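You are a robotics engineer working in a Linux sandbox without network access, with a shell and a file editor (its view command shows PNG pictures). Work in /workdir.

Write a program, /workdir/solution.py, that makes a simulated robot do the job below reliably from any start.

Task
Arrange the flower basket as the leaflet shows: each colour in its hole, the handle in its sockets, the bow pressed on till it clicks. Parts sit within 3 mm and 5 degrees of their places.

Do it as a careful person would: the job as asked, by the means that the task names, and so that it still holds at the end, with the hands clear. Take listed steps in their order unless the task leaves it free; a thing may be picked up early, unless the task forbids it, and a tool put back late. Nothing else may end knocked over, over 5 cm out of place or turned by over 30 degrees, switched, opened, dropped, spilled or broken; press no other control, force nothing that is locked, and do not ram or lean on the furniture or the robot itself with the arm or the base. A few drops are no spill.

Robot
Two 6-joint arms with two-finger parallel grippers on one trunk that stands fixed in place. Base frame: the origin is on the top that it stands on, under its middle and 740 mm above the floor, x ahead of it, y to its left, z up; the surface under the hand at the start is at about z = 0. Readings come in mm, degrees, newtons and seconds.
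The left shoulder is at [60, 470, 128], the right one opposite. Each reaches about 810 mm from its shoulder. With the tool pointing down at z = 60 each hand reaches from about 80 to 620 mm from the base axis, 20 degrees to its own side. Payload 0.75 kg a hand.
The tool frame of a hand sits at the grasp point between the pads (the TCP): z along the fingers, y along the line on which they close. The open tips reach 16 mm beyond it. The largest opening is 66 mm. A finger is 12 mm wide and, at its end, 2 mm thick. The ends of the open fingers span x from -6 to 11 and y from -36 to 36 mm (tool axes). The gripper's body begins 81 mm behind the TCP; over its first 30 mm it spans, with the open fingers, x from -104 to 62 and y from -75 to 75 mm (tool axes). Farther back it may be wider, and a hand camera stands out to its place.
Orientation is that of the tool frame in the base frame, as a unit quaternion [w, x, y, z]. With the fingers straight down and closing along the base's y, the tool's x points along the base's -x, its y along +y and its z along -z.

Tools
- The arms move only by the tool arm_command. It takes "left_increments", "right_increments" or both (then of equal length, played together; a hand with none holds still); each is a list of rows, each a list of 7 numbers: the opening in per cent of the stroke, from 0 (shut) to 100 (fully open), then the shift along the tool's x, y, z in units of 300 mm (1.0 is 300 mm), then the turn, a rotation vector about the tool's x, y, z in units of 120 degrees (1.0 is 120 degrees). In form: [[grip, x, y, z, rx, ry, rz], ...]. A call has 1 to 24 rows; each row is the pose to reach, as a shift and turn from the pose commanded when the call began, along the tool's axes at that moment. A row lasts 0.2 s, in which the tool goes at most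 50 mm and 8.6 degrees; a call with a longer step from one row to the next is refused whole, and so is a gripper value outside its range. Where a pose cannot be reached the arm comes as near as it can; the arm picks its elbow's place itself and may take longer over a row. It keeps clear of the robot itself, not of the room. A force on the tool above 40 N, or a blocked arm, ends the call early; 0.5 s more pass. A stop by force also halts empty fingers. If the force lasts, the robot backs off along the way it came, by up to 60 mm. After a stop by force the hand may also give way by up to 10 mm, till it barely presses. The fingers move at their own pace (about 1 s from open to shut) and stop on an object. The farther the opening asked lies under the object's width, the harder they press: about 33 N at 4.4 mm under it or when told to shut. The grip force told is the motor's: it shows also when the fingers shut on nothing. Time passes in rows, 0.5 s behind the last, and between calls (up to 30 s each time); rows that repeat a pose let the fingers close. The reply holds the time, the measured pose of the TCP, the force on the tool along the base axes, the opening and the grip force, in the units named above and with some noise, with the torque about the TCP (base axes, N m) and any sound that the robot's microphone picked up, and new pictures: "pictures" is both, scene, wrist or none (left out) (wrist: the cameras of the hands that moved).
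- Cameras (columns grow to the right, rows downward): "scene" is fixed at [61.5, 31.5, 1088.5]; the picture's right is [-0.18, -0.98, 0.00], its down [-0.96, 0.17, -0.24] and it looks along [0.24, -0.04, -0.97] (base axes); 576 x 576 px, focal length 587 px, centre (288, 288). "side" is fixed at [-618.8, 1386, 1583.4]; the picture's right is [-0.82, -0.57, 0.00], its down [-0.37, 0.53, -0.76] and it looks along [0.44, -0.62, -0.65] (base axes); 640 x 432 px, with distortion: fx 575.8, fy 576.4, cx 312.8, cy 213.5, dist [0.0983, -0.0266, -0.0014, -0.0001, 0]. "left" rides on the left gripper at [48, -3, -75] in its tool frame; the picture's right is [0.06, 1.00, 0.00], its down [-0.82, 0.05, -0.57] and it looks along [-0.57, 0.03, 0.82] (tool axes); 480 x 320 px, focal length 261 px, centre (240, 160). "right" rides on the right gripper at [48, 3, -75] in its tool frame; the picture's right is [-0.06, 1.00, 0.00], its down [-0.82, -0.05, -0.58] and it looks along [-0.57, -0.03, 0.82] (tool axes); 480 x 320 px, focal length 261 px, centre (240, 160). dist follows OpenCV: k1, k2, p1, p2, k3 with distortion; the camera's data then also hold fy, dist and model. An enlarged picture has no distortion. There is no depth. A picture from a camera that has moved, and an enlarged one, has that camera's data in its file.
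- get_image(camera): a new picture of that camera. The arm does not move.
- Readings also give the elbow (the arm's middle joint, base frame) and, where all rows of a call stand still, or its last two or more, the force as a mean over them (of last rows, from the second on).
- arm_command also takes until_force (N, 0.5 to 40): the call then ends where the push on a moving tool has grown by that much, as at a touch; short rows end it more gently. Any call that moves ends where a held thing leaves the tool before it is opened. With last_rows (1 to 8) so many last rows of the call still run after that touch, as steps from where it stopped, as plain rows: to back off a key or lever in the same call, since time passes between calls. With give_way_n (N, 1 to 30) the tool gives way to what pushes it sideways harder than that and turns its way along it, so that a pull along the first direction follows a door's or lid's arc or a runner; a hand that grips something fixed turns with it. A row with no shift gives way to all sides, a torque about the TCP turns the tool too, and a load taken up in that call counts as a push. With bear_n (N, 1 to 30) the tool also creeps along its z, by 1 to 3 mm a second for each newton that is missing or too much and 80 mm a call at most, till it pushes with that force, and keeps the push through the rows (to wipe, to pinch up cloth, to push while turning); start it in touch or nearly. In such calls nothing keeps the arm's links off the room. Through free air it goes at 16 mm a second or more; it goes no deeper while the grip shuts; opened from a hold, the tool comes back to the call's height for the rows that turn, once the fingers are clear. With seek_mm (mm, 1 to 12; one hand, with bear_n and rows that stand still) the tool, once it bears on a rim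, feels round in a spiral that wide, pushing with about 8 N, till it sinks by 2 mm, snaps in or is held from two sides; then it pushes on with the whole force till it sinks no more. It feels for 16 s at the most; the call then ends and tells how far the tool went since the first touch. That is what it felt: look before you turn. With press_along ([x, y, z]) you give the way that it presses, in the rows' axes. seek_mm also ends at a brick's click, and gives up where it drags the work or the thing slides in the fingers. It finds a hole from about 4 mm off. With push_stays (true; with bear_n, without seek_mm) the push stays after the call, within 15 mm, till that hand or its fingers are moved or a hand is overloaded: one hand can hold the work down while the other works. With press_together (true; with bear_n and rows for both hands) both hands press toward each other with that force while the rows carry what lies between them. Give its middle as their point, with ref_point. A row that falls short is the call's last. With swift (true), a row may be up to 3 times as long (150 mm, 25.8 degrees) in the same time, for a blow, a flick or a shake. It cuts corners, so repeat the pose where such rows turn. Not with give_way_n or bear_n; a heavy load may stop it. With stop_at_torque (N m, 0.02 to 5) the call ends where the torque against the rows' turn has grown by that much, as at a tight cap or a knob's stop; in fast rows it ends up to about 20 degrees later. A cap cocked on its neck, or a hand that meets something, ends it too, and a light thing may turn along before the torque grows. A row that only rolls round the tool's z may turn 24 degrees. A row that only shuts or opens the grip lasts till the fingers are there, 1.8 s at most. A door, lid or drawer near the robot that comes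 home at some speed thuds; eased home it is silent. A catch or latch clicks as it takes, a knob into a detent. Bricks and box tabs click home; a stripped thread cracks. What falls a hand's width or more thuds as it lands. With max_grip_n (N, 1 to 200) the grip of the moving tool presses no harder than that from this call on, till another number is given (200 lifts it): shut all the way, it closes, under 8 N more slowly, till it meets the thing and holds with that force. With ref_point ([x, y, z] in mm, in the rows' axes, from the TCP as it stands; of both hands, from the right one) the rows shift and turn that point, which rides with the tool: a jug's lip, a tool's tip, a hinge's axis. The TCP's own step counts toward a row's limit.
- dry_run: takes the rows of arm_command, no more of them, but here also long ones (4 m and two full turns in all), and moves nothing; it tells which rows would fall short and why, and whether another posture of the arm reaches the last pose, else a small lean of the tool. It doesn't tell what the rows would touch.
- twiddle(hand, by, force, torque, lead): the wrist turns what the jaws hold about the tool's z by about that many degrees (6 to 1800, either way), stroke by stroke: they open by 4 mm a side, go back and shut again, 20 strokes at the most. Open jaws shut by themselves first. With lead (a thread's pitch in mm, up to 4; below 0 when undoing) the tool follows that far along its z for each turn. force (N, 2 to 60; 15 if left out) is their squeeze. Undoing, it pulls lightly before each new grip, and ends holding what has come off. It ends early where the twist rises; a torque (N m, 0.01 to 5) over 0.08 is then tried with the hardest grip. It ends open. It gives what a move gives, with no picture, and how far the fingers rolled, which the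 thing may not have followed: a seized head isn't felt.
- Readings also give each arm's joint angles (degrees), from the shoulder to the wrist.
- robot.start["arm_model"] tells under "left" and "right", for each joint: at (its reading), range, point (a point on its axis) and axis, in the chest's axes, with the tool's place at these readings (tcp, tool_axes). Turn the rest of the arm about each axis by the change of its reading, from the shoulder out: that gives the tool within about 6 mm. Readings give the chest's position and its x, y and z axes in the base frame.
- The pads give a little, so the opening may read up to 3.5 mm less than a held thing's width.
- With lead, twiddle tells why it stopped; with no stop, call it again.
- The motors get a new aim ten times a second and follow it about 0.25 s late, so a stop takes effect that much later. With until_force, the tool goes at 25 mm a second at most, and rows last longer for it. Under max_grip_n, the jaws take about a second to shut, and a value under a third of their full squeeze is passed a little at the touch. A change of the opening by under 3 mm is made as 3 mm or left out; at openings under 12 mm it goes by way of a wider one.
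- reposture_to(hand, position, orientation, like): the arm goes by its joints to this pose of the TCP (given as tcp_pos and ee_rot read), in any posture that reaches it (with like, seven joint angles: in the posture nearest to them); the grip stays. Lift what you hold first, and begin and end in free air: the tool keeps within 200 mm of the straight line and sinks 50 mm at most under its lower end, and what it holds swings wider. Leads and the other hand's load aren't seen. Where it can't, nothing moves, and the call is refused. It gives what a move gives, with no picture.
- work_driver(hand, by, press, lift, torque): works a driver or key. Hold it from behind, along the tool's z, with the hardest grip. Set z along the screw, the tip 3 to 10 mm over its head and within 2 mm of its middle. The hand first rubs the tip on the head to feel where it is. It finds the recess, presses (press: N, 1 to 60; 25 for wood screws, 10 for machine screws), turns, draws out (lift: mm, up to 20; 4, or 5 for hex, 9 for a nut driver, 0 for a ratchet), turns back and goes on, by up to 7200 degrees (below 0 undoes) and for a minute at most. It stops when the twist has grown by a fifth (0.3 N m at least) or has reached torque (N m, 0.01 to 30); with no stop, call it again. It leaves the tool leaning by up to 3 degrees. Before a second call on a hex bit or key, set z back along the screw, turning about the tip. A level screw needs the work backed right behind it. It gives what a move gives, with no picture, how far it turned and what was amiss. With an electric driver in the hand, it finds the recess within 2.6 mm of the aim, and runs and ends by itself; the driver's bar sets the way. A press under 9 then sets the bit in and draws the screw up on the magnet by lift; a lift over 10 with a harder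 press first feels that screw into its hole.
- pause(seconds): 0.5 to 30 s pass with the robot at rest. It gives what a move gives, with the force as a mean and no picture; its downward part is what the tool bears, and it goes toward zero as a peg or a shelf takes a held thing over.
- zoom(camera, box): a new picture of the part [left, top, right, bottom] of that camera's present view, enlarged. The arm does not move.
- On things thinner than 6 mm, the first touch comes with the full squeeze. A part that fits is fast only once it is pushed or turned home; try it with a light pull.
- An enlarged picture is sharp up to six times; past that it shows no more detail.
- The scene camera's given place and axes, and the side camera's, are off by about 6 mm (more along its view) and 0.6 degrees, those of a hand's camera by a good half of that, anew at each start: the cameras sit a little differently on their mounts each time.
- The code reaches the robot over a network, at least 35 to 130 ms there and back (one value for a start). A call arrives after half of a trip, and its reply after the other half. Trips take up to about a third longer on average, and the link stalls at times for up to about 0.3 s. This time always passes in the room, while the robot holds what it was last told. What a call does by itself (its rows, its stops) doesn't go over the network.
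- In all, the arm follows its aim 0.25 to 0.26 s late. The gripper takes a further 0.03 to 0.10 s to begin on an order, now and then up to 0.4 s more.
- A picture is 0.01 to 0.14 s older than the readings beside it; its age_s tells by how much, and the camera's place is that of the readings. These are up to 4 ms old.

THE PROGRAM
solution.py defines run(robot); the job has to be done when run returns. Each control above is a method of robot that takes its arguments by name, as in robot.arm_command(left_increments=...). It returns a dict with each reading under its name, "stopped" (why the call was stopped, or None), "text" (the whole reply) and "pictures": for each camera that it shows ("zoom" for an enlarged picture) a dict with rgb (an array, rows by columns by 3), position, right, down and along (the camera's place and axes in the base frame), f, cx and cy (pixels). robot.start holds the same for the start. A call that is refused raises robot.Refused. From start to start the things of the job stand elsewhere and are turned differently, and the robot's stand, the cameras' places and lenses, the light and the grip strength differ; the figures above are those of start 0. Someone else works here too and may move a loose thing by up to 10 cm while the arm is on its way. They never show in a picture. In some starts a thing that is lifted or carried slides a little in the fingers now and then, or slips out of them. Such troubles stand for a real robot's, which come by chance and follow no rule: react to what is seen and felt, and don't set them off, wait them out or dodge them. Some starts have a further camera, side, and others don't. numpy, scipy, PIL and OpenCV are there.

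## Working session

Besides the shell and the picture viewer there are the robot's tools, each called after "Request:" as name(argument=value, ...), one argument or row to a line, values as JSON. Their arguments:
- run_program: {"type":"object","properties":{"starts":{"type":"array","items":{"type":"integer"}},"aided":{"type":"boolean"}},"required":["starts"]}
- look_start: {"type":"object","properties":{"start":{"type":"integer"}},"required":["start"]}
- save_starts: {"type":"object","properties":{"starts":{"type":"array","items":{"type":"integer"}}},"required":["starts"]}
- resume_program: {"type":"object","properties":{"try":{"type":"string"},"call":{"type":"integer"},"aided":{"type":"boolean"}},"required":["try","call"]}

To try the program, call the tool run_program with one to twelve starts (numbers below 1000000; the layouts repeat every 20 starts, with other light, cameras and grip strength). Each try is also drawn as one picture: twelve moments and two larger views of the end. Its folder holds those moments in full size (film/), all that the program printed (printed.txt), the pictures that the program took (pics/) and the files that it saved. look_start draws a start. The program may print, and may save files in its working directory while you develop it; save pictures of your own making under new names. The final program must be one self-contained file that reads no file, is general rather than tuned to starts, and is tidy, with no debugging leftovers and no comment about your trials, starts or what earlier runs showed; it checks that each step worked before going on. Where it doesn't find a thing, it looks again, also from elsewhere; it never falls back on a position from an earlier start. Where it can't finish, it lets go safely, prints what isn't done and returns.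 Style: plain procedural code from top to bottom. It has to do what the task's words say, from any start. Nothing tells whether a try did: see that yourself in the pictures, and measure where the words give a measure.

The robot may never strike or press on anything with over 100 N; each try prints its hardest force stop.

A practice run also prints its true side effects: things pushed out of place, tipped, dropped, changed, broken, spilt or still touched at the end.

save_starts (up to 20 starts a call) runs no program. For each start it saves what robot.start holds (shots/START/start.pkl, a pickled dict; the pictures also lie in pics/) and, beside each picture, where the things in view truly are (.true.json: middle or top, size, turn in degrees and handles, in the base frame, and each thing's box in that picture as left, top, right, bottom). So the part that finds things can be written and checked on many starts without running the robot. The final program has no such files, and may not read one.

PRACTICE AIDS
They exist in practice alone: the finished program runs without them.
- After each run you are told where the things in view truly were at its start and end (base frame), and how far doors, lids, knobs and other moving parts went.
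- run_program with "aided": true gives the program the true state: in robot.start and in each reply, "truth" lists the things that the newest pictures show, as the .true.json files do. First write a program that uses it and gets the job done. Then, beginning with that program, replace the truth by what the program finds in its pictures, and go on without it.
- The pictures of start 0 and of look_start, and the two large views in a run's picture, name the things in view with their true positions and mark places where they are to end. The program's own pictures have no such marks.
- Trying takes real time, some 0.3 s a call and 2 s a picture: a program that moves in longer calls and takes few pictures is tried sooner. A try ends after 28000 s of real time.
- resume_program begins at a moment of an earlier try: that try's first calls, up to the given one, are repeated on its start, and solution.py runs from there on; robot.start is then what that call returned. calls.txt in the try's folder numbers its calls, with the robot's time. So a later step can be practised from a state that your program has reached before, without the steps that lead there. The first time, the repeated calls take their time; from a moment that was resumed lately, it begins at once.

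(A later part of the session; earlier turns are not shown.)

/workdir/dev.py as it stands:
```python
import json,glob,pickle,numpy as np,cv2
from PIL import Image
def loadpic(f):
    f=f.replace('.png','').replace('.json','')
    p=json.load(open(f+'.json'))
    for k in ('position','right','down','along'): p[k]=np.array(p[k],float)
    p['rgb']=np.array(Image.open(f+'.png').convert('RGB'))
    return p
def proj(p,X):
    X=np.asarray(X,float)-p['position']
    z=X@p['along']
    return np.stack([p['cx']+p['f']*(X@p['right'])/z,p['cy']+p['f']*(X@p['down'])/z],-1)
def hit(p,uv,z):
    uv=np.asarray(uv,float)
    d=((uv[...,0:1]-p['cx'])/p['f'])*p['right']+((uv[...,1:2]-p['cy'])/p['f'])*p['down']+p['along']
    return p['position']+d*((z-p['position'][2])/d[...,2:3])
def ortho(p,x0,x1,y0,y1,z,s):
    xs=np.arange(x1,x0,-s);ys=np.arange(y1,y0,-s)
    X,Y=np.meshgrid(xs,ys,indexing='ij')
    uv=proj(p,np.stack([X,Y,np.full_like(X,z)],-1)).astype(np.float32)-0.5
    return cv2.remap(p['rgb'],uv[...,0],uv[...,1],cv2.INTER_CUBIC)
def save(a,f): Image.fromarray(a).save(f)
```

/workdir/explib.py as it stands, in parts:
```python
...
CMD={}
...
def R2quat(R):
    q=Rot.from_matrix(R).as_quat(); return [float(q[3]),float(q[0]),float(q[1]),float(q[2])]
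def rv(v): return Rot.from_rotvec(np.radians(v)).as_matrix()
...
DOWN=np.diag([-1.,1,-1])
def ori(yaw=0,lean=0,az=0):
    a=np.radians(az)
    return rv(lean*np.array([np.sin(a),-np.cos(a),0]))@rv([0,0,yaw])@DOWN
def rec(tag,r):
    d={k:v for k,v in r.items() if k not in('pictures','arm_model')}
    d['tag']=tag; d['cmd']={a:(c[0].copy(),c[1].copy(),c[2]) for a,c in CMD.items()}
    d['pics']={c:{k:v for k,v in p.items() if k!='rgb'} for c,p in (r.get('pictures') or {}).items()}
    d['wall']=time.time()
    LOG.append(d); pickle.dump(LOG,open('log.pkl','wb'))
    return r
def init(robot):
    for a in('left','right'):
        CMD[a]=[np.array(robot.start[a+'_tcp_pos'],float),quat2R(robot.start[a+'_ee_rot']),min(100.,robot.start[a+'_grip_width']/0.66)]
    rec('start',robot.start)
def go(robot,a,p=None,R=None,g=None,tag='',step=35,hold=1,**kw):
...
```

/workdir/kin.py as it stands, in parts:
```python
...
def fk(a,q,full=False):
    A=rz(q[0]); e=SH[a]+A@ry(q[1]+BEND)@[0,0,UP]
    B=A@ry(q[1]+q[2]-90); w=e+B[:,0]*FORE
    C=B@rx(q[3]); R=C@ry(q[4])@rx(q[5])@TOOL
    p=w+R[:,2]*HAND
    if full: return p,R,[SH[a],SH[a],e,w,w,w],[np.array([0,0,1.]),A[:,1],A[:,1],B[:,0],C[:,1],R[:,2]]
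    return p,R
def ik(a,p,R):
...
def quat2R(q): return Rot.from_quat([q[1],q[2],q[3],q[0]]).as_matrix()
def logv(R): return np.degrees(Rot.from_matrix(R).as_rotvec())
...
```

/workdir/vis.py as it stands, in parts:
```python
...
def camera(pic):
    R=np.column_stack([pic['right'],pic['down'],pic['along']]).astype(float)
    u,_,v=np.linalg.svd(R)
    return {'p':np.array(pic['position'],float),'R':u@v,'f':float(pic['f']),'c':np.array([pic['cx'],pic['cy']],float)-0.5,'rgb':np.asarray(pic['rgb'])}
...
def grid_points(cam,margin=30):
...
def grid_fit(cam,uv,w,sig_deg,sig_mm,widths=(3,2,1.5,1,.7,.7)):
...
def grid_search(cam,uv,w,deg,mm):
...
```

View /workdir/pics/a.png

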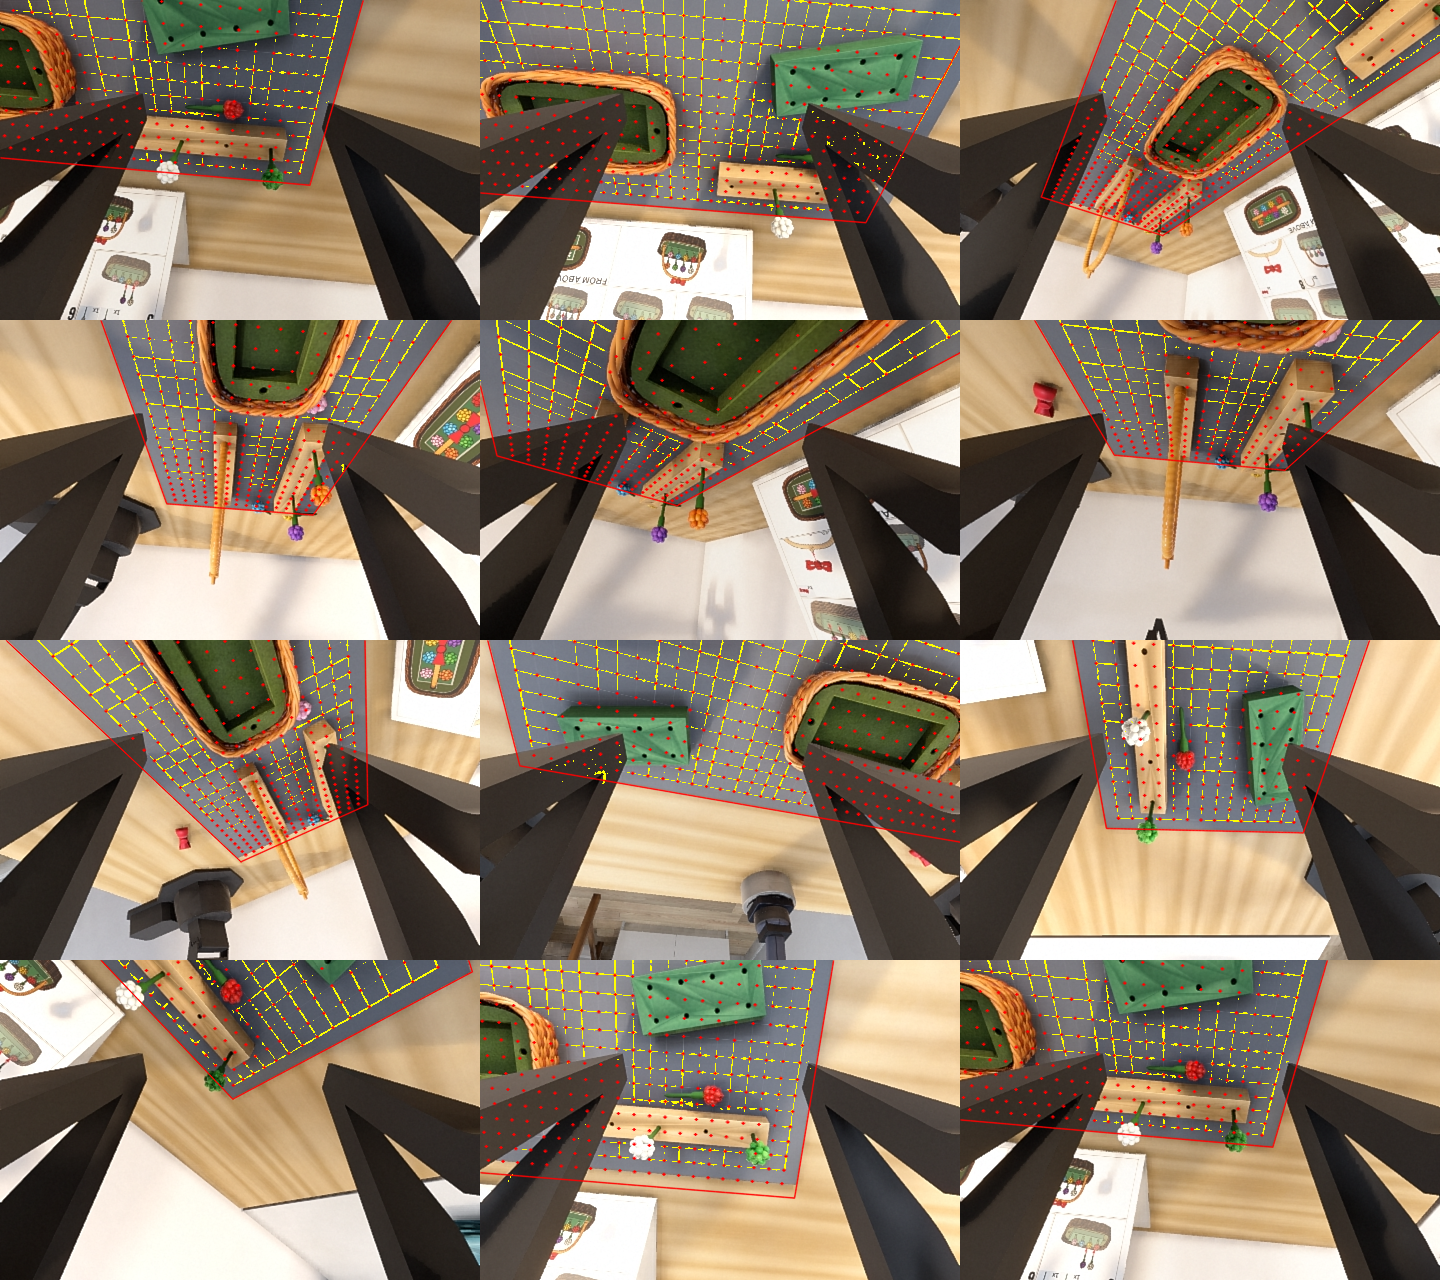

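```bash
cd /workdir; cat > t2.py <<'EOF'
from dev import *; from vis import *; from kin import *; import time,sys
from scipy.optimize import least_squares
np.set_printoptions(precision=2,suppress=True,linewidth=200)
L=pickle.load(open('runs/004_start7/log.pkl','rb'))
for a in('left','right'):
  obs=[]
  for f in sorted(glob.glob(f'runs/004_start7/pics/0*_{a}.png'))[1:]:
    l=L[int(f.split('/')[-1][:3])]
    c=camera(loadpic(f)); c0=dict(c,p=c['p'].copy()); c['p']-=[345,5,0]
    uv,w=grid_points(c)
    fit,H,sc=grid_search(c,uv,w,7.5,20)
    d=fit['p']-c['p']; d[:2]=(d[:2]+[13,10])%20-[13,10]
    fit['p']=c['p']+d
    fit,H,sc=grid_fit(fit,uv,w,2,5,(1,.7,.7,.7,.7))
    p=np.array(l[a+'_tcp_pos']);R=quat2R(l[a+'_ee_rot'])
    print(R.T@(c0['p']-p),logv(R.T@c0['R']))
    obs.append((ik(a,p,R),p,R,c0,fit['p']+[345,5,0],fit['R'],H))
  def pred(x,o,mode):
    q,p,R,c0=o[:4]
    _,_,P,A=fk(a,q,1)
    g=np.array([0,0,-1.]); masses=[((P[1]+P[2])/2,0.8),((P[2]+P[3])/2,0.7),(P[3]+R[:,2]*80-R[:,0]*10,0.7)]
    tau=np.array([sum(np.cross(c-P[j],g*m)@A[j] for k,(c,m) in enumerate(masses) if k>=[0,0,1,2,2,2][j]) for j in range(6)])/100
    dq=x[:6]+(x[12:18]*tau if mode>0 else 0)
    p2,R2=fk(a,q+dq)
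    cp=R.T@(c0['p']-p)+x[6:9]; cR=rv(x[9:12])@R.T@c0['R']
    Rb=rv(x[21:24]) if mode>1 else np.eye(3)
    return Rb@(p2+R2@cp-SH[a])+SH[a]+(x[18:21] if mode>1 else 0),Rb@R2@cR,p2,R2
  def res(x,mode,raw=False):
    r=[]
    for o in obs:
        p,R,_,_=pred(x,o,mode); e=np.r_[o[4]-p,np.radians(logv(o[5]@R.T))]
        if raw: r.append(e*[1,1,1,57.3,57.3,57.3]); continue
        C=np.linalg.inv(o[6]*16)+np.diag([.2**2]*3+[np.radians(.05)**2]*3)
        r.append(np.linalg.cholesky(np.linalg.inv(C)).T@e)
    if raw: return np.array(r)
    return np.r_[np.concatenate(r),x/np.array([3]*6+[3]*3+[.5]*3+[1]*6+[2]*3+[.3]*3)]
  for mode in range(3):
    s=least_squares(res,np.zeros(24),args=(mode,))
    print(a,mode,'cost',s.cost,s.x[:6],s.x[6:12],s.x[12:18],s.x[18:])
    if mode==1:
        print(np.hstack([res(s.x,mode,True),[pred(s.x,o,mode)[2]-o[1] for o in obs]]))
EOF
python3 t2.py
```

```text
[ 48.2   -2.91 -73.95] [-28.02 -26.37  83.65]
[ 47.9   -2.72 -74.  ] [-27.92 -26.48  83.67]
[ 143.66 -103.33 -145.06] [-35.1   -8.19  58.78]
[   3.05   27.66 -127.12] [ -4.91 -36.06 107.04]
[  91.8   -34.25 -105.84] [-39.61  -3.46  63.35]
[-81.21 153.64  58.04] [-70.05  -5.13   5.97]
[-25.16 -89.14 -44.89] [-31.25 -62.31 156.6 ]
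[-10.77 -45.55 -68.55] [-35.59   4.   -13.57]
[ -79.25 -151.52  -81.07] [-35.92   0.92  -2.71]
[ 165.38  -83.6  -227.17] [-59.5   23.3  -40.95]
[ 186.4    -1.56 -263.78] [-15.19  20.77  -0.17]
[ 196.75  -74.55 -242.72] [-34.77  19.3    2.89]
left 0 cost 4599.920710258708 [ 0.23 -0.88 -0.68 -2.16 -0.05  0.23] [-0.37  0.87  9.01  0.08 -0.14 -0.69] [0. 0. 0. 0. 0. 0.] [0. 0. 0. 0. 0. 0.]
left 1 cost 3217.599600590135 [ 0.25  0.55  4.58 -2.49 -0.03 -0.19] [ 0.23  1.01  9.13  0.19 -0.64 -0.41] [-0.   -0.22 -1.7   6.95  2.07  1.5 ] [0. 0. 0. 0. 0. 0.]
[[ 2.03  4.39  2.14 -0.55 -0.27 -0.28 -2.77 -8.26  5.49]
 [ 3.29  2.15  0.47 -0.39  0.07 -0.22 -6.1  -6.21  7.58]
 [-0.83 -3.   -0.11 -0.34  0.47  0.1  -1.31 -2.78 15.54]
 [-4.52 -2.13 -1.11 -0.24 -0.44 -0.32 -1.65 -4.49 13.5 ]
 [-0.37  2.38 -2.5  -0.41  0.6   0.71  1.21 -3.   18.3 ]
 [ 2.05  3.42 -2.02 -0.6  -0.01  1.3  -2.55 -4.97  8.11]
 [-1.79 -2.38 -4.48 -0.02  0.93  0.17 -3.77 -5.7   9.33]
 [-2.42  1.17  0.47 -1.19 -0.26 -0.07 -4.35 -6.87  8.23]
 [-4.92  7.18 -0.27 -0.68  0.05 -0.55 -2.62 -8.2   5.6 ]
 [-3.11  5.37  3.97 -0.87 -0.14 -0.84 -0.08 -3.99 14.46]
 [ 0.4   2.02  0.9  -0.64 -1.28  0.01 -0.05 -3.98 14.46]
 [ 0.88  1.56  2.84 -0.75 -0.73 -0.38 -0.07 -4.   14.5 ]]
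left 2 cost 2744.0557480234156 [-0.14 -1.79  3.93 -0.94 -0.95 -0.45] [ 0.64  0.09  9.47 -0.13 -0.66 -0.41] [ 0.    0.06 -0.87  8.02  1.75  1.26] [ 0.93 -7.15  2.88 -1.5   1.23 -0.  ]Traceback (most recent call last):
  File "/workdir/t2.py", line 8, in <module>
    l=L[int(f.split('/')[-1][:3])]
      ~^^^^^^^^^^^^^^^^^^^^^^^^^^^
IndexError: list index out of range
```

```bash
cd /workdir; head -12 runs/004_start7/calls.txt | cut -c1-160; sed -i "s|l=L\[int(f.split('/')\[-1\]\[:3\])\]|l=[l for l in L if a in l['pics'] and np.allclose(l['pics'][a]['position'],loadpic(f)['position'])][0]|; s|    print(R.T@(c0|    if len(obs)<2: print(R.T@(c0|" t2.py; python3 t2.py
```

```text
1 1.2 s reposture_to
2 2.4 s reposture_to
3 4.0 s arm_command
4 5.8 s arm_command
5 8.3 s arm_command
6 10.1 s arm_command
7 11.9 s arm_command
8 13.7 s arm_command
9 15.8 s arm_command
10 18.2 s arm_command
11 22.8 s arm_command
12 27.4 s arm_command
[ 48.2   -2.91 -73.95] [-28.02 -26.37  83.65]
[ 47.9   -2.72 -74.  ] [-27.92 -26.48  83.67]
left 0 cost 301.53076028304844 [ 0.37 -1.06  0.96 -2.77 -1.83 -0.2 ] [-3.71  1.71  2.47 -0.1  -0.06  0.02] [0. 0. 0. 0. 0. 0.] [0. 0. 0. 0. 0. 0.]
left 1 cost 147.50480692679315 [ 0.41 -1.93  3.42 -2.83 -1.95 -0.14] [-4.27  1.31  2.86 -0.16 -0.03  0.01] [-0.    0.13 -0.7   0.86  0.26 -1.29] [0. 0. 0. 0. 0. 0.]
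[[ 0.57  0.99  0.49 -0.05  0.19 -0.04 -4.65 -6.35  1.8 ]
 [-0.99 -1.03 -0.28 -0.06 -0.07  0.02 -6.01 -4.23  2.6 ]
 [-0.42 -1.89 -0.08  0.19  0.07 -0.02 -5.46 -3.61  4.74]
 [-0.48  0.75 -0.51 -0.17 -0.05 -0.02 -2.73 -4.16  6.99]
 [-0.11 -0.23 -0.12 -0.04 -0.1  -0.15 -2.07 -2.02  6.68]
 [-0.36  0.55 -0.66 -0.27 -0.18  0.02  0.82 -2.34  8.87]
 [-0.79  0.24 -0.33 -0.06 -0.05  0.2  -4.1  -3.89  5.72]
 [ 0.21  0.62 -0.47 -0.13 -0.03  0.07 -3.73 -5.52  2.5 ]
 [-1.33  1.31  0.03 -0.26 -0.34  0.03 -3.93 -5.75  2.56]
 [-0.78  0.81  0.71  0.11  0.05  0.01 -6.25 -5.34  0.68]
 [ 0.31  2.21 -0.26 -0.22 -0.05  0.19 -2.91 -6.34  1.68]
 [ 0.55  0.72  0.68 -0.02  0.2  -0.08 -4.56 -6.37  1.88]]
left 2 cost 35.50711296674106 [ 0.77 -0.17  0.88 -2.74 -1.85  0.23] [-4.24  1.83  2.05 -0.06  0.02 -0.02] [ 0.    0.01 -0.28  0.23  0.25 -0.95] [-6.38  1.77 -0.1  -0.13  0.    0.01]
[ 48.05   2.7  -74.35] [-26.76 -28.5   90.22]
[ 48.39   2.8  -74.39] [-26.78 -28.45  90.27]
right 0 cost 1464.7646849598805 [ 0.25 -0.91  1.16  1.44 -2.76 -2.26] [-3.45  0.42  2.63  0.17  0.6  -0.2 ] [0. 0. 0. 0. 0. 0.] [0. 0. 0. 0. 0. 0.]
right 1 cost 827.4147001075436 [ 0.28 -2.29  2.82  1.46 -2.94 -2.18] [-5.04  1.01  2.43  0.15  0.56 -0.23] [ 0.    0.2  -0.34  4.11 -1.25  0.87] [0. 0. 0. 0. 0. 0.]
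[[ 0.14 -1.92  0.29 -0.33  0.1   0.04 -2.98  6.59 -0.25]
 [-0.25  0.02 -0.77 -0.35 -0.32  0.03 -5.54  5.79  0.16]
 [-0.22  2.07  0.05 -0.67 -0.   -0.05 -4.42  5.26  2.82]
 [-0.06 -0.17  0.21  0.18  0.23  0.07 -1.75  5.75  2.67]
 [ 1.   -0.57 -0.23 -0.55 -0.2  -0.12 -3.63  4.97  4.95]
 [ 0.47 -0.11  0.39  0.37  0.23 -0.02  0.53  3.38  3.64]
 [-0.14  0.45 -0.07 -0.16  0.18 -0.01 -3.3   6.27  3.07]
 [-1.31 -0.79  0.22  0.37  0.01 -0.01 -2.33  6.35 -0.16]
 [-1.01 -1.86  0.22 -0.23 -0.28  0.   -3.28  7.55  0.01]
 [-6.1   6.14 -0.12  0.66 -1.2   0.52 -5.64  7.87 -0.09]
 [-0.54 -3.46  0.13  0.57 -0.27  0.   -1.84  5.99 -1.77]]
right 2 cost 743.0552047221726 [ 0.62 -1.36  5.97  2.06 -2.82 -1.82] [-5.06  0.87  3.11  0.1   0.57 -0.21] [ 0.    0.17 -1.37  4.33 -1.16  0.81] [ 3.94 -3.7  -0.05  0.13 -1.1   0.01]
```

```bash
cd /workdir; (cat kin.py explib.py; cat <<'EOF'
def run(robot):
    init(robot)
    rng=np.random.default_rng(1)
    for a,s in(('left',1),('right',-1)):
        p=np.array([300,s*400,280.])
        r=robot.reposture_to(hand=a,position=list(p),orientation=R2quat(DOWN)); CMD[a][:2]=p,DOWN; rec('rep',r)
    for a,s in(('left',1),('right',-1)):
        n=0
        while n<36:
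            p=np.array([rng.uniform(200,430),s*rng.uniform(-80,380),rng.uniform(150 if s>0 else 215,260)])
            if s>0 and p[1]<-40: p[2]=max(p[2],215)
            R=ori(s*rng.uniform(-170,90),rng.uniform(0,30),rng.uniform(0,360))
            q=ik(a,p,R)
            if q[2]<30 or abs(q[5])>160 or q[4]>120 or q[4]<25 or abs(q[3])>70: continue
            d=R@[-0.4,0,0.9]; c=p+R@[48,0,-75]; h=c-d*c[2]/d[2]
            if abs(h[0]-325)>70 or abs(h[1])>300: continue
            q0=ik(a,*CMD[a][:2])
            if abs(q[5]-q0[5])>110: continue
            if s>0 and min(p[2],CMD[a][0][2])<215 and min(p[1],CMD[a][0][1])<-40: continue
            go(robot,a,p,R,tag='view',pictures='wrist'); n+=1
        go(robot,a,[300,s*300,260],ori(-40*s))
        if s==1:
            go(robot,a,[280,40,150],ori(-60,15,-60))
            q=ik(a,*CMD[a][:2])
            for j in range(6):
                u=[.2,.4,.4,.3,.3,.4][j]
                for d in [8,.5,.5,.5,-1,-1,-1,-1,-1,-1,-1,-.5,-.5,-1]:
                    q[j]+=d*u
                    go(robot,a,*fk(a,q),tag='j%d'%j,**({'pictures':'wrist'} if j in(0,3,5) else {}))
                rec('pause',robot.pause(seconds=3))
        go(robot,a,[300,s*400,280],DOWN)
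EOF
) > solution.py
```

```text
(no output)
```

Request:
run_program(
  starts=[7],
)

```text
start 7: the program ran to its end; ended at 297 s after 169 calls; force stops 0; side effects: none; picture: runs/005_start7/film.png
truly, at the start (base frame, mm): stem block middle [277.0, 265.0, 24.0], turned 103.0 degrees; red bud bunch middle [383.0, 261.0, 14.0], turned -174.0 degrees; yellow bud bunch middle [464.0, -381.0, 14.0], turned -94.0 degrees; blue bud bunch middle [389.0, -375.0, 13.0], turned -150.0 degrees; pink bud bunch middle [382.0, -101.0, 16.0], turned -96.0 degrees; white bud bunch middle [421.0, 225.0, 61.0], turned -90.0 degrees; purple bud bunch middle [421.0, -270.0, 61.0], turned -90.0 degrees; green bud bunch middle [419.0, 334.0, 61.0], turned -90.0 degrees; orange bud bunch middle [421.0, -160.0, 61.0], turned -90.0 degrees; basket handle middle [310.0, -245.0, 97.0], turned -90.0 degrees; ribbon bow middle [151.0, -243.0, 8.0], turned -116.0 degrees; cane flower basket middle [345.0, 5.0, 32.0], turned -90.0 degrees; grey parts board middle [345.0, 5.0, 19.0], turned -90.0 degrees
truly, at the end (base frame, mm): stem block middle [277.0, 265.0, 24.0], turned 103.0 degrees; red bud bunch middle [383.0, 261.0, 14.0], turned -174.0 degrees; yellow bud bunch middle [464.0, -381.0, 14.0], turned -94.0 degrees; blue bud bunch middle [389.0, -375.0, 13.0], turned -150.0 degrees; pink bud bunch middle [382.0, -101.0, 16.0], turned -96.0 degrees; white bud bunch middle [421.0, 225.0, 61.0], turned -90.0 degrees; purple bud bunch middle [421.0, -270.0, 61.0], turned -90.0 degrees; green bud bunch middle [419.0, 334.0, 61.0], turned -90.0 degrees; orange bud bunch middle [421.0, -160.0, 61.0], turned -90.0 degrees; basket handle middle [310.0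, -245.0, 97.0], turned -90.0 degrees; ribbon bow middle [151.0, -243.0, 8.0], turned -116.0 degrees
```

```bash
cd /workdir; cat >> kin.py <<'EOF'
def jac(a,q):
    p,R,P,A=fk(a,q,1)
    return np.array([np.r_[np.cross(A[j],p-P[j])*np.pi/180,A[j]] for j in range(6)]).T
def joints(a,r):
    p=np.array(r[a+'_tcp_pos']);R=quat2R(r[a+'_ee_rot']); q=ik(a,p,R)
    j=np.array(r[a+'_joint angles'])[[0,1,3,4,5,6]]*([-1,1,1,-1,1,-1] if a=='left' else 1)
    q=j.copy()
    for _ in range(2):
        p1,R1,P,A=fk(a,q,1); J=jac(a,q)
        E=np.zeros((3,6)); E[:,0]=np.cross(A[0],P[2]-P[0]); E[:,1]=np.cross(A[1],P[2]-P[0])
        M=np.vstack([J[:3]/.1,J[3:]/.06,E*np.pi/180/.15,np.eye(6)/.05])
        b=np.r_[(p-p1)/.1,logv(R@R1.T)/.06,(r[a+'_elbow']-P[2])/.15,(j-q)/.05]
        q=q+np.linalg.lstsq(M,b,rcond=None)[0]
    return q
EOF
cat > t2.py <<'EOF'
from dev import *; from vis import *; from kin import *; import time,sys
np.set_printoptions(precision=2,suppress=True,linewidth=200)
D='runs/005_start7'
L=pickle.load(open(D+'/log.pkl','rb'))
O={}
for a in('left','right'):
  obs=[]
  fs=sorted(glob.glob(D+f'/pics/0*_{a}.png')+glob.glob(D+f'/pics/1*_{a}.png'))[1:]
  ls=[(i,l) for i,l in enumerate(L) if a in l['pics']][1:]
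  for f,(i,l) in zip(fs,ls):
    c=camera(loadpic(f)); c0=dict(c,p=c['p'].copy(),rgb=None); c['p']-=[345,5,0]
    uv,w=grid_points(c)
    fit,H,sc=grid_search(c,uv,w,7.5,20)
    d=fit['p']-c['p']; d[:2]=(d[:2]+[13,10])%20-[13,10]
    fit['p']=c['p']+d
    fit,H,sc=grid_fit(fit,uv,w,2,5,(1,.7,.7,.7,.7))
    q=joints(a,l)
    obs.append(dict(q=q,c0=c0,p=fit['p']+[345,5,0],R=fit['R'],H=H,sc=sc,tag=l['tag'],qc=ik(a,*l['cmd'][a][:2]),l=l))
  O[a]=obs
pickle.dump(O,open('obs.pkl','wb'))
a='left';last=None
for l in L:
    q=joints(a,l)
    if l['tag'][:1]=='j' or l['tag']=='pause':
        j=int(l['tag'][1]) if l['tag']!='pause' else j
        qc=ik(a,*l['cmd'][a][:2])
        print(l['tag'],'dcmd %.2f'%(qc-lc)[j],'dq',q-last,'e %.2f'%(qc-q)[j])
    last=q;lc=ik(a,*l['cmd'][a][:2])
EOF
python3 t2.py
```

```text
j0 dcmd 1.60 dq [ 1.2   0.35 -0.45 -0.    0.04 -0.02] e 0.26
j0 dcmd 0.10 dq [ 0.01  0.03 -0.08  0.    0.09  0.  ] e 0.36
j0 dcmd 0.10 dq [ 0.    0.   -0.02  0.   -0.01  0.  ] e 0.45
j0 dcmd 0.10 dq [ 0.09  0.03 -0.04 -0.03  0.07  0.  ] e 0.46
j0 dcmd -0.20 dq [ 0.    0.01 -0.02  0.02 -0.02 -0.06] e 0.26
j0 dcmd -0.20 dq [-0.01  0.08 -0.11 -0.01  0.05 -0.07] e 0.07
j0 dcmd -0.20 dq [ 0.    0.01 -0.01  0.   -0.01  0.  ] e -0.14
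j0 dcmd -0.20 dq [-0.15 -0.02  0.01  0.06 -0.05 -0.07] e -0.18
j0 dcmd -0.20 dq [-0.12  0.01 -0.04  0.01  0.03  0.01] e -0.27
j0 dcmd -0.20 dq [-0.22  0.01  0.01 -0.03 -0.01 -0.  ] e -0.24
j0 dcmd -0.20 dq [-0.16 -0.04  0.    0.03 -0.02 -0.01] e -0.28
j0 dcmd -0.10 dq [-0.12  0.1  -0.1   0.02  0.03  0.01] e -0.26
j0 dcmd -0.10 dq [-0.11 -0.01 -0.01 -0.05 -0.01 -0.  ] e -0.24
j0 dcmd -0.20 dq [-0.22 -0.    0.02  0.02 -0.03 -0.03] e -0.22
pause dcmd 0.00 dq [-0.05  0.02 -0.04  0.02 -0.04  0.04] e -0.17
j1 dcmd 3.20 dq [-0.04  2.71  0.05  0.03 -0.48  0.18] e -0.01
j1 dcmd 0.20 dq [ 0.02  0.34 -0.02 -0.01 -0.05 -0.01] e -0.15
j1 dcmd 0.20 dq [-0.03  0.2   0.09  0.04  0.11 -0.08] e -0.15
j1 dcmd 0.20 dq [ 0.04  0.22 -0.09 -0.01 -0.1   0.02] e -0.17
j1 dcmd -0.40 dq [-0.01  0.02  0.01 -0.03  0.54  0.  ] e -0.59
j1 dcmd -0.40 dq [-0.    0.02 -0.05 -0.   -0.06  0.  ] e -1.01
j1 dcmd -0.40 dq [-0.   -0.02 -0.01  0.01 -0.19 -0.  ] e -1.39
j1 dcmd -0.40 dq [-0.   -0.01 -0.   -0.01  0.23  0.  ] e -1.78
j1 dcmd -0.40 dq [-0.02 -0.41  0.   -0.02 -0.02 -0.  ] e -1.77
j1 dcmd -0.40 dq [ 0.   -0.42  0.01  0.03  0.07  0.  ] e -1.75
j1 dcmd -0.40 dq [ 0.01 -0.35 -0.05 -0.02  0.1  -0.04] e -1.80
j1 dcmd -0.20 dq [-0.06 -0.38  0.03 -0.   -0.22 -0.02] e -1.62
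j1 dcmd -0.20 dq [-0.01 -0.01 -0.04  0.01  0.2  -0.  ] e -1.80
j1 dcmd -0.40 dq [ 0.01 -0.57  0.02  0.02 -0.1  -0.01] e -1.63
pause dcmd 0.00 dq [-0.02 -0.05 -0.06  0.01  0.   -0.01] e -1.59
j2 dcmd 3.20 dq [ 0.03 -0.11  2.78 -0.04 -0.21 -0.  ] e -0.25
j2 dcmd 0.20 dq [ 0.   -0.03  0.09  0.01  0.29 -0.02] e -0.14
j2 dcmd 0.20 dq [-0.04 -0.07  0.35  0.04 -0.2  -0.03] e -0.29
j2 dcmd 0.20 dq [-0.   -0.04  0.4  -0.01 -0.35 -0.  ] e -0.49
j2 dcmd -0.40 dq [ 0.   -0.01 -0.02  0.02  0.47  0.  ] e -0.88
j2 dcmd -0.40 dq [-0.04 -0.   -0.15 -0.01 -0.07 -0.01] e -1.13
j2 dcmd -0.40 dq [ 0.04 -0.   -0.46 -0.01 -0.03  0.02] e -1.07
j2 dcmd -0.40 dq [-0.05 -0.02 -0.29  0.01 -0.2   0.01] e -1.18
j2 dcmd -0.40 dq [ 0.01 -0.02 -0.31  0.01 -0.08  0.  ] e -1.27
j2 dcmd -0.40 dq [-0.03  0.02 -0.76  0.    0.49 -0.05] e -0.90
j2 dcmd -0.40 dq [ 0.01 -0.01 -0.05 -0.03 -0.42  0.01] e -1.25
j2 dcmd -0.20 dq [-0.02 -0.03 -0.25  0.01  0.18 -0.01] e -1.20
j2 dcmd -0.20 dq [ 0.02  0.   -0.16 -0.01 -0.44 -0.01] e -1.24
j2 dcmd -0.40 dq [-0.03  0.01 -0.56 -0.02  0.52 -0.01] e -1.08
pause dcmd 0.00 dq [ 0.01 -0.09 -0.06 -0.02  0.02  0.01] e -1.02
j3 dcmd 2.40 dq [-0.   -0.   -0.05  1.88 -0.22  0.04] e 0.29
j3 dcmd 0.15 dq [-0.02 -0.01  0.    0.4   0.17  0.  ] e 0.04
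j3 dcmd 0.15 dq [-0.01 -0.01 -0.02  0.05 -0.01 -0.01] e 0.14
j3 dcmd 0.15 dq [-0.   -0.01 -0.04 -0.01  0.    0.  ] e 0.30
j3 dcmd -0.30 dq [ 0.02 -0.01 -0.03  0.01  0.01  0.01] e -0.01
j3 dcmd -0.30 dq [ 0.   -0.   -0.03  0.    0.    0.  ] e -0.32
j3 dcmd -0.30 dq [-0.01  0.02 -0.05 -0.42  0.08 -0.11] e -0.20
j3 dcmd -0.30 dq [-0.   -0.02 -0.    0.    0.01  0.  ] e -0.50
j3 dcmd -0.30 dq [ 0.01 -0.   -0.05 -0.44  0.16 -0.  ] e -0.36
j3 dcmd -0.30 dq [-0.   -0.02  0.03 -0.36 -0.63  0.01] e -0.30
j3 dcmd -0.30 dq [-0.01 -0.02 -0.03 -0.53  0.29  0.01] e -0.07
j3 dcmd -0.15 dq [-0.   -0.01 -0.    0.01  0.13 -0.  ] e -0.23
j3 dcmd -0.15 dq [-0.   -0.01 -0.01  0.    0.01  0.  ] e -0.38
j3 dcmd -0.30 dq [ 0.03  0.03 -0.02 -0.46  0.03  0.01] e -0.22
pause dcmd 0.00 dq [-0.01 -0.02 -0.05 -0.   -0.   -0.  ] e -0.21
j4 dcmd 2.40 dq [-0.06 -0.01  0.01  0.11  2.33 -0.02] e -0.19
j4 dcmd 0.15 dq [-0.   -0.01 -0.01  0.    0.01  0.  ] e -0.05
j4 dcmd 0.15 dq [ 0.   -0.02  0.01  0.    0.01  0.  ] e 0.10
j4 dcmd 0.15 dq [-0.   -0.02  0.04 -0.   -0.01 -0.  ] e 0.26
j4 dcmd -0.30 dq [ 0.01 -0.    0.02 -0.01  0.22  0.01] e -0.26
j4 dcmd -0.30 dq [ 0.01 -0.09  0.09 -0.01 -0.19  0.01] e -0.37
j4 dcmd -0.30 dq [-0.01 -0.01 -0.02 -0.02 -0.58 -0.  ] e -0.09
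j4 dcmd -0.30 dq [-0.01 -0.01 -0.   -0.    0.01 -0.  ] e -0.41
j4 dcmd -0.30 dq [-0.03 -0.02 -0.01 -0.02 -0.72 -0.03] e 0.02
j4 dcmd -0.30 dq [ 0.04  0.01  0.05 -0.   -0.38  0.01] e 0.10
j4 dcmd -0.30 dq [-0.   -0.01 -0.04 -0.07 -0.17  0.01] e -0.03
j4 dcmd -0.15 dq [0. 0. 0. 0. 0. 0.] e -0.18
j4 dcmd -0.15 dq [-0.   -0.03  0.01  0.06 -0.3  -0.01] e -0.03
j4 dcmd -0.30 dq [-0.03  0.02  0.01  0.   -0.25  0.01] e -0.08
pause dcmd 0.00 dq [-0.01 -0.02  0.02 -0.   -0.04 -0.  ] e -0.04
j5 dcmd 3.20 dq [ 0.03 -0.02 -0.   -0.14  0.1   3.01] e 0.45
j5 dcmd 0.20 dq [ 0.01 -0.   -0.   -0.02  0.    0.06] e 0.59
j5 dcmd 0.20 dq [-0.04  0.01 -0.    0.02 -0.41  0.33] e 0.46
j5 dcmd 0.20 dq [ 0.01  0.01 -0.02 -0.04  0.08  0.29] e 0.37
j5 dcmd -0.40 dq [ 0.   -0.03  0.06 -0.02  0.01  0.06] e -0.10
j5 dcmd -0.40 dq [-0.02 -0.01 -0.01  0.06  0.1  -0.35] e -0.14
j5 dcmd -0.40 dq [ 0.02 -0.01 -0.   -0.01  0.11 -0.21] e -0.33
j5 dcmd -0.40 dq [-0.02  0.   -0.01  0.06 -0.21 -0.77] e 0.04
j5 dcmd -0.40 dq [ 0.   -0.    0.01  0.05  0.09 -0.41] e 0.05
j5 dcmd -0.40 dq [ 0.01 -0.01  0.   -0.27  0.2   0.02] e -0.37
j5 dcmd -0.40 dq [ 0.01 -0.01 -0.    0.14 -0.31 -0.79] e 0.02
j5 dcmd -0.20 dq [-0.01 -0.01 -0.01  0.02  0.01 -0.06] e -0.12
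j5 dcmd -0.20 dq [ 0.01 -0.01  0.02  0.03  0.07 -0.28] e -0.04
j5 dcmd -0.40 dq [-0.01 -0.01 -0.    0.04  0.18 -0.32] e -0.12
pause dcmd 0.00 dq [ 0.    0.   -0.06  0.    0.03  0.  ] e -0.12
```

```bash
cd /workdir; cat > t3.py <<'EOF'
from dev import *; from vis import *; from kin import *; import time,sys
from scipy.optimize import least_squares
np.set_printoptions(precision=2,suppress=True,linewidth=200)
O=pickle.load(open('obs.pkl','rb'))
def fk2(a,q,dq,dl):
    q=q+dq
    A=rz(q[0]); e=SH[a]+A@ry(q[1]+BEND)@[0,0,UP+dl[0]]
    B=A@ry(q[1]+q[2]-90); w=e+B[:,0]*(FORE+dl[1])+B[:,1]*dl[2]
    C=B@rx(q[3]); R=C@ry(q[4])@rx(q[5])@TOOL
    return w+R[:,2]*HAND,R
names=dict(off=(6,3),cp=(3,3),cr=(3,.5),comp=(6,1),bp=(3,5),br=(3,.3),lash=(6,.5),fr=(6,.5),dl=(3,2),gain=(6,.01))
for a in('left','right'):
  obs=[o for o in O[a] if o['tag']=='view' and o['sc']>.5]
  for o in O[a]:
    q=o['q'];p,R,P,A=fk(a,q,1); o['loc']=R.T@(o['c0']['p']-p),R.T@o['c0']['R']
    g=np.array([0,0,-1.]); masses=[((P[1]+P[2])/2,0.8),((P[2]+P[3])/2,0.7),(P[3]+R[:,2]*90-R[:,0]*10,0.7)]
    o['tau']=np.array([sum(np.cross(c-P[j],g*m)@A[j] for k,(c,m) in enumerate(masses) if k>=[0,0,1,2,2,2][j]) for j in range(6)])/100
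    e=o['qc']-q; o['fr']=np.clip((e+o['tau']*[0,.25,.3,.3,.3,0])/[.3,.7,.5,.3,.3,.4],-1,1)
    C=np.linalg.inv(o['H']*16)+np.diag([.2**2]*3+[np.radians(.05)**2]*3); o['W']=np.linalg.cholesky(np.linalg.inv(C)).T
  print(a,len(obs),np.mean([o['loc'][0] for o in obs],0),np.std([o['loc'][0] for o in obs],0),Rot.from_matrix([o['loc'][1] for o in obs]).mean().as_matrix().round(4).tolist())
  def unpack(x,use):
    d={k:np.zeros(n) for k,(n,s) in names.items()};i=0
    for k in use: n,s=names[k]; d[k]=x[i:i+n]*s; i+=n
    return d
  def err(d,o):
    dq=d['off']+d['comp']*o['tau']+d['lash']*np.tanh(o['tau']/.02)+d['fr']*o['fr']+d['gain']*(o['q']-[0,0,90,0,90,0])
    p2,R2=fk2(a,o['q'],dq,d['dl']); Rb=rv(d['br'])
    p=Rb@(p2+R2@(o['loc'][0]+d['cp'])-SH[a])+SH[a]+d['bp']; R=Rb@R2@rv(d['cr'])@o['loc'][1]
    return np.r_[o['p']-p,np.radians(logv(o['R']@R.T))]
  def res(x,use):
    d=unpack(x,use); return np.r_[np.concatenate([o['W']@err(d,o) for o in obs]),x]
  base=['off','cp','cr']
  for use in [base,base+['bp'],base+['comp'],base+['comp','bp'],base+['comp','bp','br'],base+['comp','bp','lash'],base+['comp','bp','fr'],base+['comp','bp','dl'],base+['comp','bp','gain'],list(names)]:
    s=least_squares(res,np.zeros(sum(names[k][0] for k in use)),args=(use,),loss='soft_l1',max_nfev=15); d=unpack(s.x,use)
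    E=np.array([err(d,o) for o in obs])*[1,1,1,57,57,57]
    print('%.0f'%s.cost,np.median(abs(E),0)*1.48,' '.join(k+str(d[k]) for k in use))
  if a=='left':
    for o in O[a]:
        if o['tag'] in('j0','j3'): print(o['tag'],(o['qc']-o['q'])[int(o['tag'][1])].round(2),err(d,o)*[1,1,1,57,57,57])
EOF
python3 t3.py
```

```text
left 36 [ 48.04  -2.9  -73.91] [0.21 0.21 0.12] [[0.0603, -0.8164, -0.5743], [0.9982, 0.0494, 0.0345], [0.0002, -0.5753, 0.8179]]
392 [1.01 0.97 1.76 0.09 0.07 0.07] off[ 0.42 -1.01  1.05 -2.88 -2.09 -0.14] cp[-3.07  0.56  1.62] cr[-0.08  0.03  0.01]
75 [0.22 0.43 0.27 0.06 0.06 0.05] off[ 0.77 -0.15 -0.27 -2.85 -1.65  0.23] cp[-4.14  1.61  1.7 ] cr[-0.08  0.02 -0.02] bp[-6.13  2.38 -1.09]
286 [0.77 1.27 0.49 0.21 0.13 0.07] off[ 0.34 -1.62  3.03 -2.81 -2.   -0.22] cp[-3.35  0.81  2.04] cr[-0.04 -0.01 -0.02] comp[-0.    0.11 -0.63  0.84  0.25 -0.16]
70 [0.2  0.4  0.31 0.06 0.05 0.05] off[ 0.8   0.01 -0.11 -2.85 -1.65  0.25] cp[-4.18  1.62  1.79] cr[-0.08  0.02 -0.03] comp[ 0.   -0.02 -0.07 -0.05 -0.05  0.52] bp[-6.44  2.51 -0.88]
63 [0.17 0.42 0.28 0.07 0.05 0.04] off[ 0.79 -0.04 -0.38 -2.78 -1.65  0.26] cp[-4.19  1.6   1.99] cr[-0.1   0.03 -0.03] comp[-0.   -0.01  0.   -0.11 -0.03  0.52] bp[-6.82  2.44 -0.62] br[-0.04  0.1   0.01]
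74 [0.21 0.4  0.34 0.07 0.05 0.04] off[ 0.76 -0.14  0.16 -2.86 -1.65  0.21] cp[-4.07  1.5   1.55] cr[-0.08  0.02 -0.03] comp[-0.   -0.01 -0.13  0.01 -0.08  0.12] bp[-5.83  2.25 -1.3 ] lash[-0.   -0.    0.   -0.    0.01  0.02]
63 [0.14 0.37 0.37 0.05 0.05 0.04] off[ 0.77 -0.    0.11 -2.86 -1.67  0.23] cp[-4.15  1.52  1.71] cr[-0.09  0.03 -0.02] comp[-0.   -0.02 -0.12 -0.11 -0.04  0.67] bp[-6.15  2.47 -0.92] fr[-0.02  0.03 -0.01 -0.02 -0.02 -0.03]
63 [0.2  0.29 0.38 0.06 0.05 0.05] off[ 0.8   0.15 -0.02 -2.85 -1.69  0.25] cp[-4.08  1.56  1.23] cr[-0.08  0.02 -0.02] comp[ 0.   -0.03 -0.12 -0.05 -0.03  0.33] bp[-6.16  1.99 -0.55] dl[-0.62 -0.81  0.04]
64 [0.18 0.26 0.38 0.06 0.06 0.06] off[ 0.8   0.38 -0.1  -2.85 -1.71  0.29] cp[-4.06  1.61  1.45] cr[-0.08  0.03 -0.02] comp[-0.   -0.1  -0.06 -0.25 -0.19  0.64] bp[-6.62  2.27 -0.98] gain[-0.    0.01 -0.   -0.   -0.   -0.  ]
105 [0.38 0.54 0.4  0.11 0.06 0.04] off[ 0.56 -0.43  0.5  -2.83 -1.77  0.02] cp[-3.79  1.01  0.64] cr[-0.1   0.02 -0.02] comp[ 0.    0.01 -0.14 -0.01 -0.03 -0.  ] bp[-3.43  1.64 -1.52] br[-0.03  0.03  0.01] lash[-0.   -0.01  0.01 -0.   -0.03 -0.  ] fr[-0.02  0.01 -0.01 -0.03 -0.01 -0.04] dl[-0.44 -0.61 -0.06] gain[-0.  0. -0. -0. -0. -0.]
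j0 0.26 [ 0.91 -0.31  0.13  0.03 -0.03 -0.02]
j0 0.36 [ 0.97 -0.38  0.2   0.02 -0.02 -0.02]
j0 0.45 [ 0.98 -0.38  0.17  0.02 -0.02 -0.02]
j0 0.46 [ 0.96 -0.27 -0.1   0.04 -0.02 -0.02]
j0 0.26 [ 1.04 -0.31 -0.05  0.04 -0.01 -0.03]
j0 0.07 [ 0.96 -0.36 -0.14  0.03 -0.02 -0.05]
j0 -0.14 [ 0.77 -0.45 -0.11  0.04 -0.02 -0.06]
j0 -0.18 [ 0.7  -0.46  0.03  0.03 -0.02 -0.07]
j0 -0.27 [ 0.62 -0.52  0.17  0.03 -0.02 -0.06]
j0 -0.24 [ 0.64 -0.59  0.09  0.04 -0.01 -0.07]
j0 -0.28 [ 0.67 -0.48  0.09  0.04 -0.01 -0.05]
j0 -0.26 [ 0.7  -0.64  0.07  0.03  0.   -0.07]
j0 -0.24 [ 0.53 -0.56 -0.15  0.03 -0.03 -0.05]
j0 -0.22 [ 0.8  -0.62  0.21  0.05 -0.   -0.08]
j3 0.29 [ 0.81 -0.29  0.01  0.07 -0.05 -0.06]
j3 0.04 [ 0.73 -0.45 -0.05  0.04 -0.01 -0.04]
j3 0.14 [ 0.74 -0.41  0.01  0.06 -0.02 -0.05]
j3 0.3 [ 0.78 -0.34 -0.06  0.06 -0.04 -0.05]
j3 -0.01 [ 0.78 -0.4  -0.06  0.06 -0.01 -0.06]
j3 -0.32 [ 0.78 -0.43 -0.09  0.03  0.02 -0.05]
j3 -0.2 [ 0.78 -0.41 -0.01  0.05 -0.03 -0.07]
j3 -0.5 [ 0.74 -0.42  0.05  0.04 -0.03 -0.06]
j3 -0.36 [ 0.94 -0.34  0.07  0.05  0.01 -0.07]
j3 -0.3 [ 0.91 -0.47  0.22  0.08  0.02 -0.07]
j3 -0.07 [ 0.62 -0.34  0.17  0.05 -0.04 -0.08]
j3 -0.23 [ 0.61 -0.38  0.26  0.05 -0.02 -0.08]
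j3 -0.38 [ 0.61 -0.37  0.26  0.04 -0.01 -0.08]
j3 -0.22 [ 0.54 -0.4  -0.12  0.04 -0.01 -0.08]
right 34 [ 48.18   3.03 -74.33] [0.28 0.3  0.17] [[-0.0599, -0.8166, -0.5741], [0.9982, -0.0491, -0.0343], [-0.0002, -0.5751, 0.8181]]
393 [2.14 1.36 1.41 0.2  0.32 0.07] off[ 0.19 -0.95  1.37  1.53 -2.72 -2.37] cp[-4.51  0.98  1.06] cr[ 0.21  0.47 -0.12]
93 [0.51 0.5  0.31 0.12 0.13 0.04] off[-0.49  0.01  0.04  1.48 -2.47 -3.11] cp[-5.3   0.18  2.42] cr[ 0.22  0.46 -0.07] bp[-8.44 -1.58  0.17]
250 [1.13 1.13 0.54 0.25 0.3  0.06] off[ 0.21 -1.92  1.98  1.53 -2.66 -2.33] cp[-4.93  0.97  2.32] cr[ 0.2   0.46 -0.13] comp[-0.    0.17 -0.18  0.96  0.25 -0.79]
85 [0.62 0.47 0.25 0.09 0.11 0.04] off[-0.5  -0.23 -0.91  1.5  -2.43 -3.11] cp[-5.29  0.17  1.68] cr[ 0.22  0.48 -0.07] comp[ 0.    0.03  0.31 -0.21 -0.37  0.38] bp[-8.16 -1.36 -0.96]
211 [1.32 1.21 0.55 0.21 0.29 0.06] off[-0.07 -0.79  0.82  1.55 -2.36 -2.64] cp[-3.28  0.41  0.51] cr[ 0.16  0.15 -0.09] comp[-0.    0.08 -0.08  0.08 -0.15 -0.02] bp[-3.16 -0.59 -1.97] br[-0.04 -0.06 -0.  ]
84 [0.66 0.47 0.22 0.09 0.12 0.04] off[-0.49 -0.23 -0.67  1.48 -2.44 -3.1 ] cp[-5.15  0.2   1.73] cr[ 0.22  0.46 -0.07] comp[-0.    0.04  0.25 -0.22 -0.03 -0.15] bp[-8.1  -1.19 -0.78] lash[-0.   -0.01 -0.02  0.01 -0.05  0.01]
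79 [0.63 0.51 0.22 0.09 0.1  0.05] off[-0.51 -0.18 -0.98  1.5  -2.42 -3.12] cp[-5.31  0.15  1.86] cr[ 0.22  0.49 -0.07] comp[-0.    0.02  0.33 -0.24 -0.33  0.48] bp[-8.3  -1.34 -0.83] fr[-0.    0.03 -0.02 -0.03  0.   -0.03]
75 [0.58 0.51 0.23 0.09 0.11 0.04] off[-0.58 -0.37 -0.59  1.47 -2.47 -3.19] cp[-5.29  0.    1.62] cr[ 0.2   0.48 -0.08] comp[ 0.    0.05  0.24 -0.27 -0.08  0.2 ] bp[-8.15 -1.56 -0.08] dl[-0.81  0.61  0.98]
77 [0.55 0.46 0.2  0.08 0.12 0.05] off[-0.72 -0.29 -1.27  1.49 -2.36 -3.18] cp[-5.31  0.06  2.19] cr[ 0.22  0.51 -0.08] comp[-0.    0.02  0.44 -0.7  -0.35  0.37] bp[-8.25 -0.56 -1.  ] gain[ 0.   -0.   -0.   -0.01 -0.    0.  ]
46 [0.42 0.38 0.21 0.05 0.09 0.05] off[-0.65  0.19 -0.53  1.61 -2.37 -3.16] cp[-5.34 -0.03  2.72] cr[ 0.17  0.51 -0.05] comp[-0.   -0.01  0.23 -0.23  0.08 -0.04] bp[-7.5  -0.9   0.08] br[ 0.22 -0.44 -0.01] lash[-0.    0.01 -0.01  0.01 -0.03  0.04] fr[-0.02  0.01 -0.02 -0.04 -0.02 -0.02] dl[-0.81  0.25  0.05] gain[ 0.    0.01  0.   -0.   -0.    0.  ]
```

```bash
cd /workdir
cat > t4.py <<'EOF'
from dev import *; from kin import *
np.set_printoptions(precision=3,suppress=True,linewidth=200)
for a in('left','right'):
  rows=[]
  for D in('runs/004_start7','runs/005_start7'):
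    L=pickle.load(open(D+'/log.pkl','rb'))
    for l0,l in zip(L,L[1:]):
        if l['tag']!='view': continue
        p0,R0=l0['cmd'][a][:2];p1,R1=l['cmd'][a][:2]
        if np.allclose(p0,p1): continue
        qc=ik(a,p1,R1); qb=ik(a,p1+(p0-p1)*.2,R1@rv(logv(R1.T@R0)*.2))
        q=joints(a,l); p,R,P,A=fk(a,q,1)
        g=np.array([0,0,-1.]); masses=[((P[1]+P[2])/2,0.8),((P[2]+P[3])/2,0.7),(P[3]+R[:,2]*90-R[:,0]*10,0.7)]
        tau=np.array([sum(np.cross(c-P[j],g*m)@A[j] for k,(c,m) in enumerate(masses) if k>=[0,0,1,2,2,2][j]) for j in range(6)])/100
        rows.append((qc-q,qc-qb,tau))
  E,V,T=map(np.array,zip(*rows))
  for j in range(6):
    m=abs(V[:,j])>1.5; s=np.sign(V[m,j]); t=T[m,j]
    M=np.column_stack([t*0+1,t,s,s*abs(t)])
    x=np.linalg.lstsq(M,E[m,j],rcond=1e-6)[0]; print(a,j,m.sum(),x,'res',np.std(E[m,j]-M@x).round(3),'tau',t.min().round(2),t.max().round(2))
EOF
python3 t4.py
```

```text
left 0 31 [-0.04   0.     0.287  0.   ] res 0.229 tau 0.0 0.0
left 1 34 [-0.049 -0.157  0.188  0.077] res 0.189 tau 1.51 7.05
left 2 38 [-0.001 -0.186  0.083  0.129] res 0.287 tau 2.86 3.42
left 3 29 [-0.027 -1.355  0.243 -0.982] res 0.134 tau -0.22 0.29
left 4 33 [-0.052 -0.113  0.165 -0.074] res 0.197 tau -0.24 0.36
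left 5 42 [-0.036  2.55   0.364 -3.648] res 0.253 tau -0.03 0.03
right 0 30 [-0.003  0.     0.224  0.   ] res 0.15 tau 0.0 0.0
right 1 33 [ 0.109 -0.197  0.461  0.016] res 0.159 tau 1.67 6.95
right 2 31 [ 2.702 -0.982  0.623 -0.041] res 0.248 tau 2.89 3.46
right 3 33 [ 0.041 -0.852  0.18  -0.237] res 0.127 tau -0.35 0.26
right 4 33 [-0.111 -0.249  0.124  0.003] res 0.205 tau -0.14 0.36
right 5 44 [ 0.032  1.299  0.325 -0.633] res 0.201 tau -0.03 0.03
```

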